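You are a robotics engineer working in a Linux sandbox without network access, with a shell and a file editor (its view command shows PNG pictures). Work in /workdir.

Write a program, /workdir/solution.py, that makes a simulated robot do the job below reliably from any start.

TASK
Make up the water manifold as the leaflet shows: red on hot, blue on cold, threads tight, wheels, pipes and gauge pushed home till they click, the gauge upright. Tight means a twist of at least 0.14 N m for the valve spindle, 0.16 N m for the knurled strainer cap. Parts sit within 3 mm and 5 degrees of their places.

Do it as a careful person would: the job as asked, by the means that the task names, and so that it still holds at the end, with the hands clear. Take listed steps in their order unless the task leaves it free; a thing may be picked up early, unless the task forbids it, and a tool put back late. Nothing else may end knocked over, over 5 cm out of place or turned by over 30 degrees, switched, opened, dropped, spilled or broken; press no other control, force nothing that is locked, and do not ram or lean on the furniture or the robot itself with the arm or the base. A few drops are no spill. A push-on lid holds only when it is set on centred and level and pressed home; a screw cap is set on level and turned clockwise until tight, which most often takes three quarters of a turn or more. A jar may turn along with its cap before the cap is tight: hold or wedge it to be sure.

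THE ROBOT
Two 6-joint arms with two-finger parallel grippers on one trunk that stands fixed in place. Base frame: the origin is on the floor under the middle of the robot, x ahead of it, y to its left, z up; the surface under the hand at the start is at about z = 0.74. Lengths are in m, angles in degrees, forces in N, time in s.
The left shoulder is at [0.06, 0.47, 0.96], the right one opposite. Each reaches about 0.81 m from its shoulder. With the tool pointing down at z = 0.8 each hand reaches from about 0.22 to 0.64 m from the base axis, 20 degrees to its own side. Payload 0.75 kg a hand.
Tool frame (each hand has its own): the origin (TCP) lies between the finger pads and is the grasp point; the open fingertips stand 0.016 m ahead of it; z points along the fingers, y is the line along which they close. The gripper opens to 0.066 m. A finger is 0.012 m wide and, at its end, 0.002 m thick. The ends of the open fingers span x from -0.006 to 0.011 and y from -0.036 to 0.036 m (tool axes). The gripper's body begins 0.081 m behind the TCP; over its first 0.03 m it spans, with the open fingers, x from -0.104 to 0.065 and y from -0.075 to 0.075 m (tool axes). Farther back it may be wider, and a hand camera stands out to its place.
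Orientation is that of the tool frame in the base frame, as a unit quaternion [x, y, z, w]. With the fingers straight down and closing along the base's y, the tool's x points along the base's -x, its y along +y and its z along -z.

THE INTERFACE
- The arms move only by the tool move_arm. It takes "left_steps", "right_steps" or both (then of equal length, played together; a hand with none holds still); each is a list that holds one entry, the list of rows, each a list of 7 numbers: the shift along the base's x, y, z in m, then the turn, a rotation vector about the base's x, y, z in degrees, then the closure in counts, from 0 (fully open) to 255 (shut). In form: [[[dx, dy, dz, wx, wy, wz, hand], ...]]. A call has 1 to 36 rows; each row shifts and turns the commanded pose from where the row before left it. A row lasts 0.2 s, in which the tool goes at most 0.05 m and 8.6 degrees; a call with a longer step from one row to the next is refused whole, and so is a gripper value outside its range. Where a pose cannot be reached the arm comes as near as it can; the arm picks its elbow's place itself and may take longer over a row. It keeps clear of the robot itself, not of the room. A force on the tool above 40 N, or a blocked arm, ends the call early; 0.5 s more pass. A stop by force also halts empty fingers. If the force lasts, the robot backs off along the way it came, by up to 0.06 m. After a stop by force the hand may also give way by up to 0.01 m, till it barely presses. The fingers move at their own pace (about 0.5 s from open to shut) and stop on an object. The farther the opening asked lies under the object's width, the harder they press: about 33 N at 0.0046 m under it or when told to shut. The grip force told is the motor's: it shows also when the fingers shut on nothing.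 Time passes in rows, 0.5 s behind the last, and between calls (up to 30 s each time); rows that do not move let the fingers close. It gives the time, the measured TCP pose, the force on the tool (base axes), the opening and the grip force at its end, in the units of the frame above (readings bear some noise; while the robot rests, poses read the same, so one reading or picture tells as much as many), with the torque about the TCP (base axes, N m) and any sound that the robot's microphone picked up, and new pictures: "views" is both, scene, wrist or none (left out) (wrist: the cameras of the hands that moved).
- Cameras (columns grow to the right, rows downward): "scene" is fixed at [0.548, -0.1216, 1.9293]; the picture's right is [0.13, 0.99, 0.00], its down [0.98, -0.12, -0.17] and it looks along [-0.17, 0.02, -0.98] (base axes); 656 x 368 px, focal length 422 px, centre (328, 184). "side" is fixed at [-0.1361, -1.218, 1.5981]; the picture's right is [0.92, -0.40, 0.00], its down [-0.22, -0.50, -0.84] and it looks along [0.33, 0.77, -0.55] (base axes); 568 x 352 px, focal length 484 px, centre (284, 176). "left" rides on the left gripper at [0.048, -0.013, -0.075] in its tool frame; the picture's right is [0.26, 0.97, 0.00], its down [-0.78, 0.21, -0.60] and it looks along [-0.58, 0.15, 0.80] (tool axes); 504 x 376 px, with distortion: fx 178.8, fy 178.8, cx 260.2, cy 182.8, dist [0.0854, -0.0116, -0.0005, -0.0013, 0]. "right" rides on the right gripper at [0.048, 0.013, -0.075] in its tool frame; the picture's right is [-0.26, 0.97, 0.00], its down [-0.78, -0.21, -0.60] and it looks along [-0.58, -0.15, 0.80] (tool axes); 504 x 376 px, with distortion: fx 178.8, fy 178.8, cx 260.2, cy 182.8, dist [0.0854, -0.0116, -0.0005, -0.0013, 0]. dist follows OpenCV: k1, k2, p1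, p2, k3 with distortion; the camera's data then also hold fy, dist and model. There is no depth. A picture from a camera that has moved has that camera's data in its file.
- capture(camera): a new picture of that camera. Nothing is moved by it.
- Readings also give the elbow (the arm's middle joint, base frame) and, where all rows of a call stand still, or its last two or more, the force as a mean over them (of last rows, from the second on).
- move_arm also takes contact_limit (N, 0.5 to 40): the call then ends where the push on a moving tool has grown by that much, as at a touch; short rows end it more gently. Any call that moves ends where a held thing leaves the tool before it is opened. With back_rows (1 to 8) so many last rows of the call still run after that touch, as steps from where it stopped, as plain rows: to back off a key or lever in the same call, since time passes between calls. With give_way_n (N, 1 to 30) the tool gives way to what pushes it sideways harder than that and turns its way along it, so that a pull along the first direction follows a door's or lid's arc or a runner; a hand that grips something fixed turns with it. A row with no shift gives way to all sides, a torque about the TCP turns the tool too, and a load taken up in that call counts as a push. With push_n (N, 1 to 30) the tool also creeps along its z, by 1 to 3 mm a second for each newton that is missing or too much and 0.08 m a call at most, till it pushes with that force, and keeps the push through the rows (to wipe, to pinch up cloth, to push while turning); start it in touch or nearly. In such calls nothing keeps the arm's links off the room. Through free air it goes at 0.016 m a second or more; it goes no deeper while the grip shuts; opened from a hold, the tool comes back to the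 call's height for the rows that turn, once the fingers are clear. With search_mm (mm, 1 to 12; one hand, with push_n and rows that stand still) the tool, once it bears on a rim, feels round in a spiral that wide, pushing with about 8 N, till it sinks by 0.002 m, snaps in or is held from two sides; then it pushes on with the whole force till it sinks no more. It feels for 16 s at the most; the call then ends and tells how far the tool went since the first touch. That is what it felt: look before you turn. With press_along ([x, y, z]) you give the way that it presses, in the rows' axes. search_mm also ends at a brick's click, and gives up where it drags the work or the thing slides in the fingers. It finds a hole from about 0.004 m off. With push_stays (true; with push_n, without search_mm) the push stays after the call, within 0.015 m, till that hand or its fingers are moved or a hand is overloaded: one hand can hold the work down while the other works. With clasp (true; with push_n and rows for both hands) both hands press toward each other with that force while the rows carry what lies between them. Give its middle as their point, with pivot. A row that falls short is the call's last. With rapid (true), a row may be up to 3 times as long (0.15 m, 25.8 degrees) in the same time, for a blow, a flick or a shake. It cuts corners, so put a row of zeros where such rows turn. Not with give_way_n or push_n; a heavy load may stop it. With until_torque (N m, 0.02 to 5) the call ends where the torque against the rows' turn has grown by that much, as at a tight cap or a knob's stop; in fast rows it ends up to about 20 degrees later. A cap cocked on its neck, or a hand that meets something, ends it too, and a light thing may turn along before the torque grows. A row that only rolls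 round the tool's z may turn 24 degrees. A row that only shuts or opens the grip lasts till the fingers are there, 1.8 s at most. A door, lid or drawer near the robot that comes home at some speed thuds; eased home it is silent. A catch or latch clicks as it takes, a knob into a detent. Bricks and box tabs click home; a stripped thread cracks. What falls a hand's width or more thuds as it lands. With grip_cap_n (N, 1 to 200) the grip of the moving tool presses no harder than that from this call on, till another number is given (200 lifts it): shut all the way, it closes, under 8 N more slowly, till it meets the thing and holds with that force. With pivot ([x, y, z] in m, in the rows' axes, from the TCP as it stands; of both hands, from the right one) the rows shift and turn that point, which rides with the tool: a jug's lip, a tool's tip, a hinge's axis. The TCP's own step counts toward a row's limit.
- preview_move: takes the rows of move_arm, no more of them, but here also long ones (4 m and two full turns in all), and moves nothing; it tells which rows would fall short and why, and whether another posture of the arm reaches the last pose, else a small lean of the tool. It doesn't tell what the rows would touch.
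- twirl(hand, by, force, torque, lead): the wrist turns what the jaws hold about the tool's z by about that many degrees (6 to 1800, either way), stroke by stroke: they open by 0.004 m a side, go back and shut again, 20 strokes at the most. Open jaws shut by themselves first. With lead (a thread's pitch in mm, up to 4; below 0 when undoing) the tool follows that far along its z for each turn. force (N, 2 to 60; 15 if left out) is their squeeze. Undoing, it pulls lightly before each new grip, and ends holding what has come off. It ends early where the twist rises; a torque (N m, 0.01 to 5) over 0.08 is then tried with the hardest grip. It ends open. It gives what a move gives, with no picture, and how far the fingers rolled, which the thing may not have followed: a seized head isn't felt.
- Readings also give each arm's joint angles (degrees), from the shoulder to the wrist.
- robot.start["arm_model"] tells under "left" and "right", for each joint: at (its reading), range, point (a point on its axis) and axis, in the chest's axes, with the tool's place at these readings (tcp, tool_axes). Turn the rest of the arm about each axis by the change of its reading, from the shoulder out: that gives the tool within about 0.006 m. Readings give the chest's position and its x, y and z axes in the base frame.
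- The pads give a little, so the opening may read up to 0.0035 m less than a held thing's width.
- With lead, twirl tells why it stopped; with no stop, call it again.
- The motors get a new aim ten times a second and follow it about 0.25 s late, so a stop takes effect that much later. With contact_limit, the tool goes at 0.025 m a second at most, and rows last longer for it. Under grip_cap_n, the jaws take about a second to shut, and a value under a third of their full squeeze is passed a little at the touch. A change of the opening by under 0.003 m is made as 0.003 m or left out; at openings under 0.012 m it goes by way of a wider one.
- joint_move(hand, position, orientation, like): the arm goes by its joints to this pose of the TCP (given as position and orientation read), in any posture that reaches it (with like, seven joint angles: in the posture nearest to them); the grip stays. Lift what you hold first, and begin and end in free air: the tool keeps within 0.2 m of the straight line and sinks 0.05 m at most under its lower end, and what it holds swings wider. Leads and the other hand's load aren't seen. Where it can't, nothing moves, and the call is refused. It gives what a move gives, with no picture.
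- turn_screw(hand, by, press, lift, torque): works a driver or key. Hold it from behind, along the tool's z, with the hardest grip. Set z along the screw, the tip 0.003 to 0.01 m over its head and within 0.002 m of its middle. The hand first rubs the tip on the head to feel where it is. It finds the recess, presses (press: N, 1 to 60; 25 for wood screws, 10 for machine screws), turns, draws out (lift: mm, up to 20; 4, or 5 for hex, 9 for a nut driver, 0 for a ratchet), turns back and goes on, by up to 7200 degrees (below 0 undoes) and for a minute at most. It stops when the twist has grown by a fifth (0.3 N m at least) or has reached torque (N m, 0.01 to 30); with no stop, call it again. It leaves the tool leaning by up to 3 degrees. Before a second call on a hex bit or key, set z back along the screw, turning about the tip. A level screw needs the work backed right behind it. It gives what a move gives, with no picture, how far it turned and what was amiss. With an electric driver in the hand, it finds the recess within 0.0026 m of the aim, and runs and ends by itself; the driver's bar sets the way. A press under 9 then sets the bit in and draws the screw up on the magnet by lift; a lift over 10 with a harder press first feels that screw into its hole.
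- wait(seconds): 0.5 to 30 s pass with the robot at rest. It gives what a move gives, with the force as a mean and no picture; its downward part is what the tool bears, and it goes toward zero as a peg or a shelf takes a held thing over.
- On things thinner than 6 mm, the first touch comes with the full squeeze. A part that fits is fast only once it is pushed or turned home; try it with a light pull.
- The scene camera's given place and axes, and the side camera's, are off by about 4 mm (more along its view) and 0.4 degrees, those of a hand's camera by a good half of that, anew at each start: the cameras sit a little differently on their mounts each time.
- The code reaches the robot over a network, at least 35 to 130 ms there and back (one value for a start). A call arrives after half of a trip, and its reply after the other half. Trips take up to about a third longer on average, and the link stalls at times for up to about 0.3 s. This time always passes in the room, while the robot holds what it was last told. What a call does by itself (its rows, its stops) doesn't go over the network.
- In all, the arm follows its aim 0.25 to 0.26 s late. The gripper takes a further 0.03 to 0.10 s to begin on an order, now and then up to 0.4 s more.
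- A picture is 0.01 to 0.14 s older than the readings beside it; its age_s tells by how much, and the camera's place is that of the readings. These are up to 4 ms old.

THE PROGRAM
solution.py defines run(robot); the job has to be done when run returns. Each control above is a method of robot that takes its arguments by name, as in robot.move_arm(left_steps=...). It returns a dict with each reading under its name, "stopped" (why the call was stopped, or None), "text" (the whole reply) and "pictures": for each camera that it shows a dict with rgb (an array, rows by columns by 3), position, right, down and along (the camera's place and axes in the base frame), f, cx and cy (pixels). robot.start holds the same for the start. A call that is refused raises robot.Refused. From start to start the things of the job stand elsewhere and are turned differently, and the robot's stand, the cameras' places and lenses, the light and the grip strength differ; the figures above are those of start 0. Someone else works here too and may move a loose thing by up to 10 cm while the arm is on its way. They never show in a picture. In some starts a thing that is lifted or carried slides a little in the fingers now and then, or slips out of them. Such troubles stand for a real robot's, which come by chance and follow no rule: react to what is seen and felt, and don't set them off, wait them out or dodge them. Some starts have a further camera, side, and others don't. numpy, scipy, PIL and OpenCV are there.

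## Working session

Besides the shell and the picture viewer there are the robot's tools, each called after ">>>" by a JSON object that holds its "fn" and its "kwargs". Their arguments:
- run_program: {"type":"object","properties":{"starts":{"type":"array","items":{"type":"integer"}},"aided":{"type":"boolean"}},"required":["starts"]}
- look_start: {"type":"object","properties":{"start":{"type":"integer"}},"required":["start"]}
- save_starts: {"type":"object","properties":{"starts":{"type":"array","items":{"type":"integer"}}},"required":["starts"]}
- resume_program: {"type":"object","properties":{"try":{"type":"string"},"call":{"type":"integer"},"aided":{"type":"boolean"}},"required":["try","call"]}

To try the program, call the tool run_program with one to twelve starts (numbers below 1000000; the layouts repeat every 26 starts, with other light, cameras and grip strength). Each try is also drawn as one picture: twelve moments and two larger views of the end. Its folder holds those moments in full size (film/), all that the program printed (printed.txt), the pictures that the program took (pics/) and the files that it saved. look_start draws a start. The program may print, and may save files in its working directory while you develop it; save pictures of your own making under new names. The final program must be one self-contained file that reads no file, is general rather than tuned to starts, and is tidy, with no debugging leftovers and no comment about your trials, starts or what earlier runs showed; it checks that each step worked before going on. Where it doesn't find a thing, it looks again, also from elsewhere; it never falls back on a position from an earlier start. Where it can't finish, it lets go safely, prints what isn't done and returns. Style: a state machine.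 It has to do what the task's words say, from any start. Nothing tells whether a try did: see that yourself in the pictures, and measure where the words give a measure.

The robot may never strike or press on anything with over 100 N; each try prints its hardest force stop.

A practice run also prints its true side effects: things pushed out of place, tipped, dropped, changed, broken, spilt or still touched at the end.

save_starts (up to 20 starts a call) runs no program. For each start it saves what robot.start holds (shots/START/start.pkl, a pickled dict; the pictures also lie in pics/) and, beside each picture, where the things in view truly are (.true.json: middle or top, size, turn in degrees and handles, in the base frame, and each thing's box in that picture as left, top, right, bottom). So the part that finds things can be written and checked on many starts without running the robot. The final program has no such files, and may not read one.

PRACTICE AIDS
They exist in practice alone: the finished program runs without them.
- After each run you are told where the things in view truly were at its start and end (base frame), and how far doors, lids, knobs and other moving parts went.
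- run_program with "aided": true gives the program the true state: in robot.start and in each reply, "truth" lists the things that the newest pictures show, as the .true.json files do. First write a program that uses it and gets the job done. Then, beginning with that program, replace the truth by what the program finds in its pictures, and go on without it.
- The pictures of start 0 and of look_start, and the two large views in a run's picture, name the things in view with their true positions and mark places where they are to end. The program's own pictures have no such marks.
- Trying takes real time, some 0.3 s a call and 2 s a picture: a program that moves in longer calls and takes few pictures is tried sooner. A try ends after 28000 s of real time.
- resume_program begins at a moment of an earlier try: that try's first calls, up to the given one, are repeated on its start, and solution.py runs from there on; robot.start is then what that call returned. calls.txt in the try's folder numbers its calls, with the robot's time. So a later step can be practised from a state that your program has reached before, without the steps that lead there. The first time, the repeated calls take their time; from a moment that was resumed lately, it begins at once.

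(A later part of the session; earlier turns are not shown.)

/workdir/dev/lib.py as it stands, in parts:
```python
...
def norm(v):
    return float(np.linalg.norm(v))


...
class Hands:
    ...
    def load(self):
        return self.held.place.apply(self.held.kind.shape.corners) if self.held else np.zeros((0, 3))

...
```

View /workdir/runs/055_start1070/film.png

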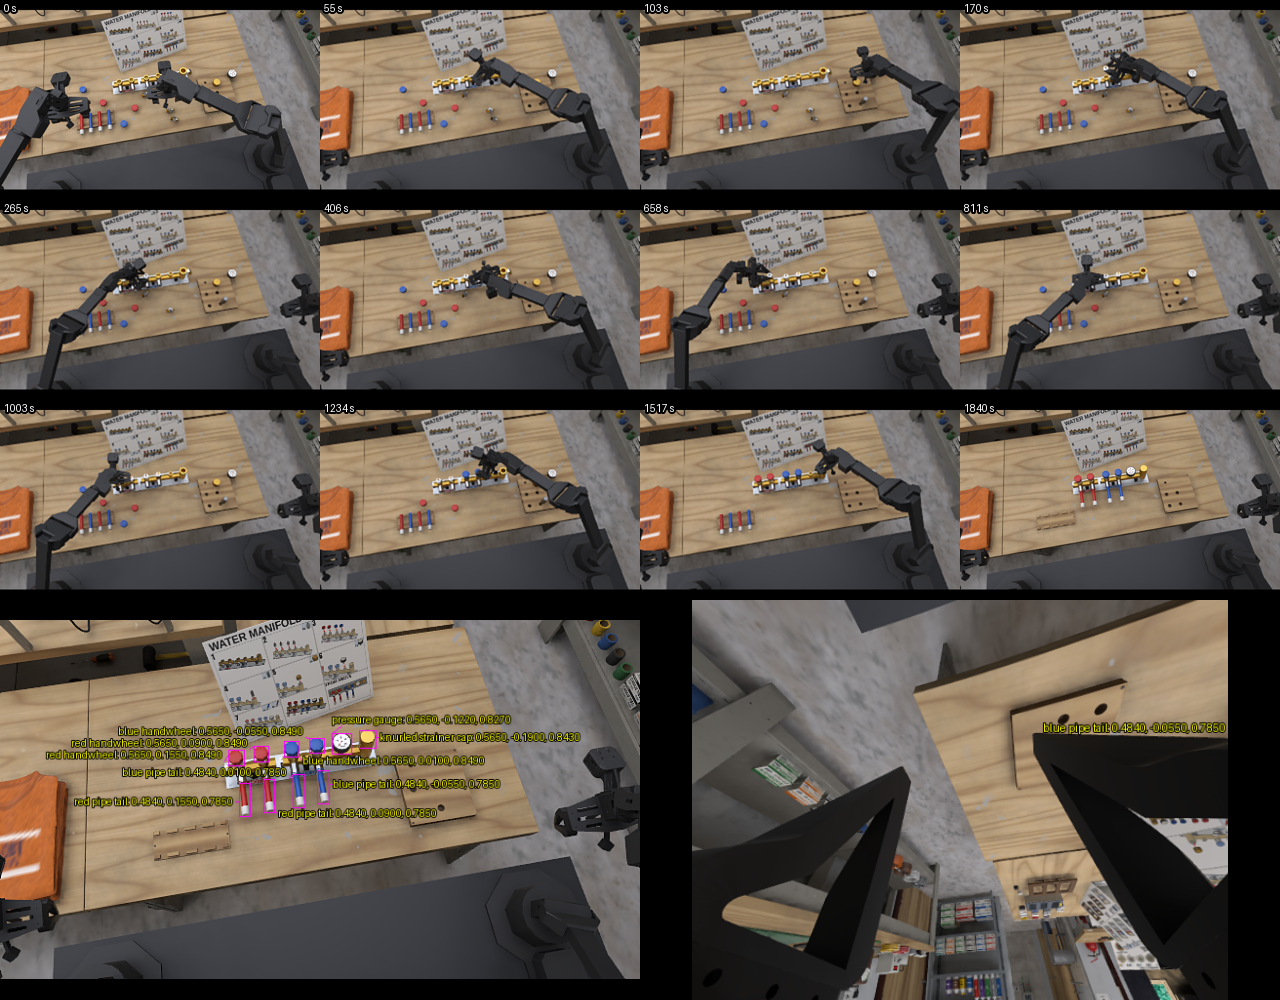

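```bash
cd /workdir; python - <<'E'
import cv2,numpy as np,glob,json
r='runs/055_start1055/pics/'
fs=sorted(glob.glob(r+'*_left.json'),key=lambda f:int(f.split('/')[-1].split('_')[0]))
rows=[(int(f.split('/')[-1].split('_')[0]),json.load(open(f))['position']) for f in fs]
print([(n,np.round(p,2).tolist()) for n,p in rows if n>1300 and p[1]>.5][:60])
sel=[n for n,p in rows if n>1300 and p[1]>.5]
sel=sel[::max(1,len(sel)//4)][:4]
ims=[cv2.imread(r+'%03d_left.png'%n) for n in sel]
fr=sorted(glob.glob(r+'*_right.json'),key=lambda f:int(f.split('/')[-1].split('_')[0]))
near=[]
for f in fr:
    d=json.load(open(f)); n=int(f.split('/')[-1].split('_')[0])
    v=np.array([.342,-.458,.787])-d['position']
    if np.linalg.norm(v)<.24 and v@d['along']/np.linalg.norm(v)>.8: near.append(n)
print('right views near strainer',near)
near=near[::max(1,len(near)//4)][:4]
ims2=[cv2.imread(r+'%03d_right.png'%n) for n in near]
for im,n in zip(ims+ims2,sel+near): cv2.putText(im,str(n),(3,15),0,.5,(0,200,0),2)
pad=lambda l:l+[np.zeros_like(ims[0])]*(4-len(l))
cv2.imwrite('/tmp/a.png',np.vstack([np.hstack(pad(ims)),np.hstack(pad(ims2))]))
E
```

```text
[(1581, [0.28, 0.6, 0.97]), (1619, [0.28, 0.59, 0.96]), (1657, [0.28, 0.6, 0.97]), (1697, [0.28, 0.59, 0.96]), (1731, [0.28, 0.6, 0.97]), (1773, [0.28, 0.6, 0.97]), (1951, [0.28, 0.6, 0.97]), (1988, [0.28, 0.6, 0.97]), (2028, [0.28, 0.6, 0.97]), (2065, [0.28, 0.58, 0.96]), (2101, [0.28, 0.6, 0.97]), (2140, [0.28, 0.6, 0.97]), (2176, [0.28, 0.6, 0.97]), (2217, [0.28, 0.58, 0.96]), (2258, [0.28, 0.58, 0.96]), (2304, [0.28, 0.6, 0.97]), (2340, [0.28, 0.6, 0.97]), (2523, [0.29, 0.66, 0.89]), (2577, [0.28, 0.66, 0.89])]
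right views near strainer [76, 127, 152, 259, 882, 888, 897, 1023, 1067, 1137, 1189, 2520, 2574]
```

View /tmp/a.png

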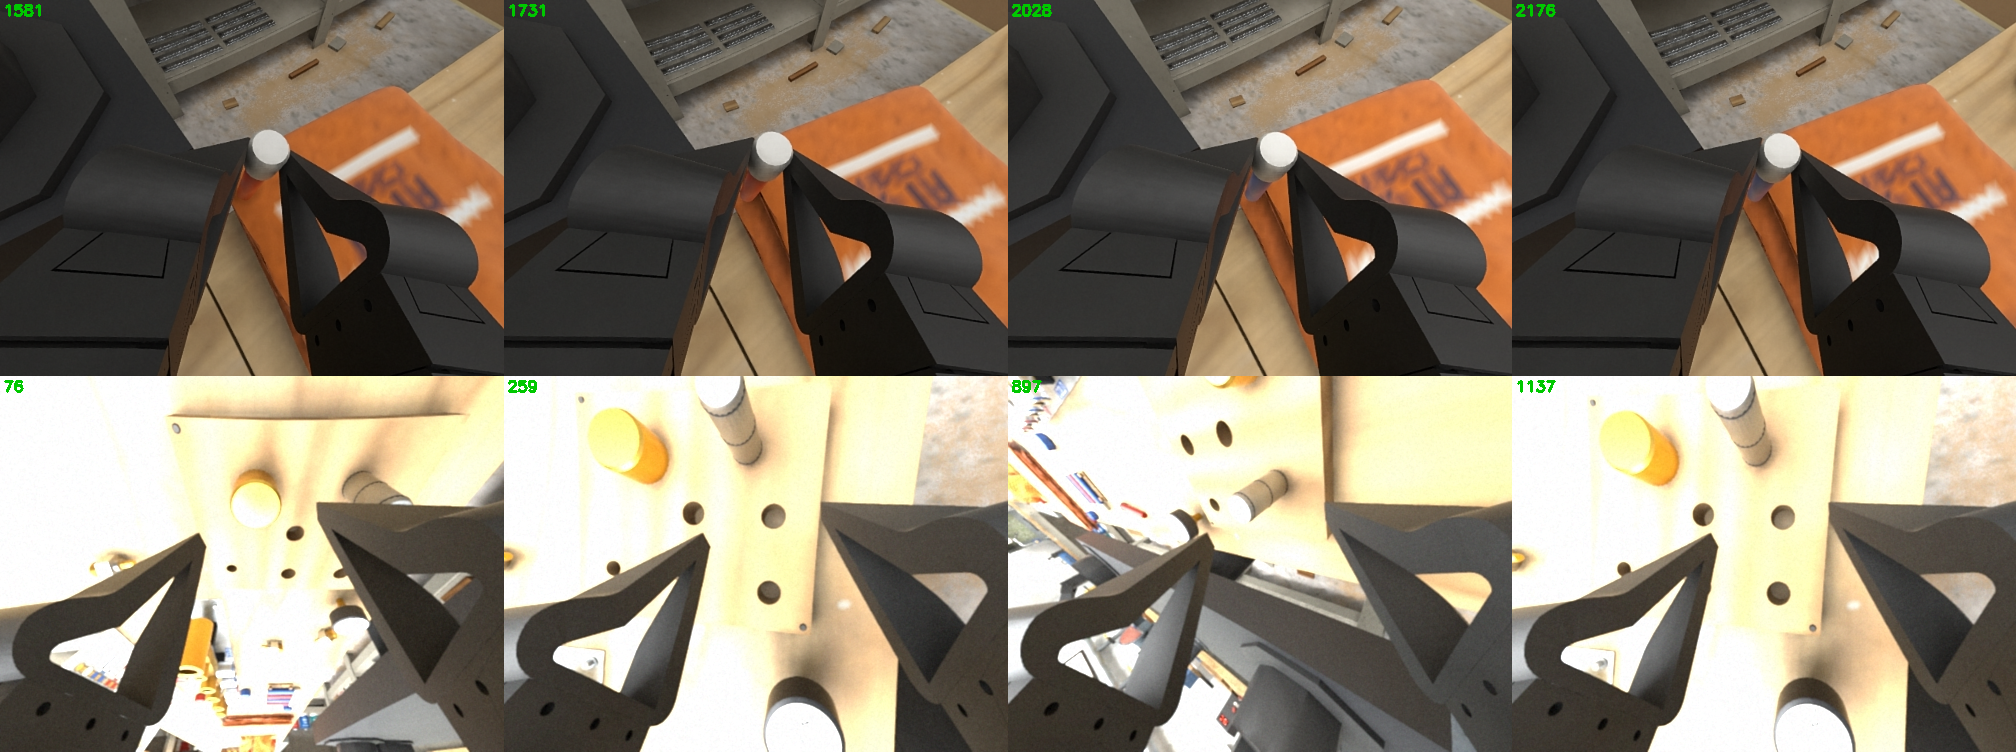

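```bash
cd /workdir; cmp solution.py runs/055_start1070/solution.py && echo "identical to the tested file"; python -m py_compile solution.py && echo compiles; head -12 solution.py; grep -nE "open\(|pickle|imread|imwrite|sys\.path|truth|/workdir" solution.py; grep -c "" solution.py
```

```text
identical to the tested file
compiles
"""Makes up the water manifold: spindles, wheels, strainer, cap, gauge and pipes, in the leaflet's order."""

from collections import Counter

import cv2
import numpy as np
from scipy.spatial import ConvexHull
from scipy.spatial.transform import Rotation


# ---------------------------------------------------------------- geometry and kinematics

2528
```

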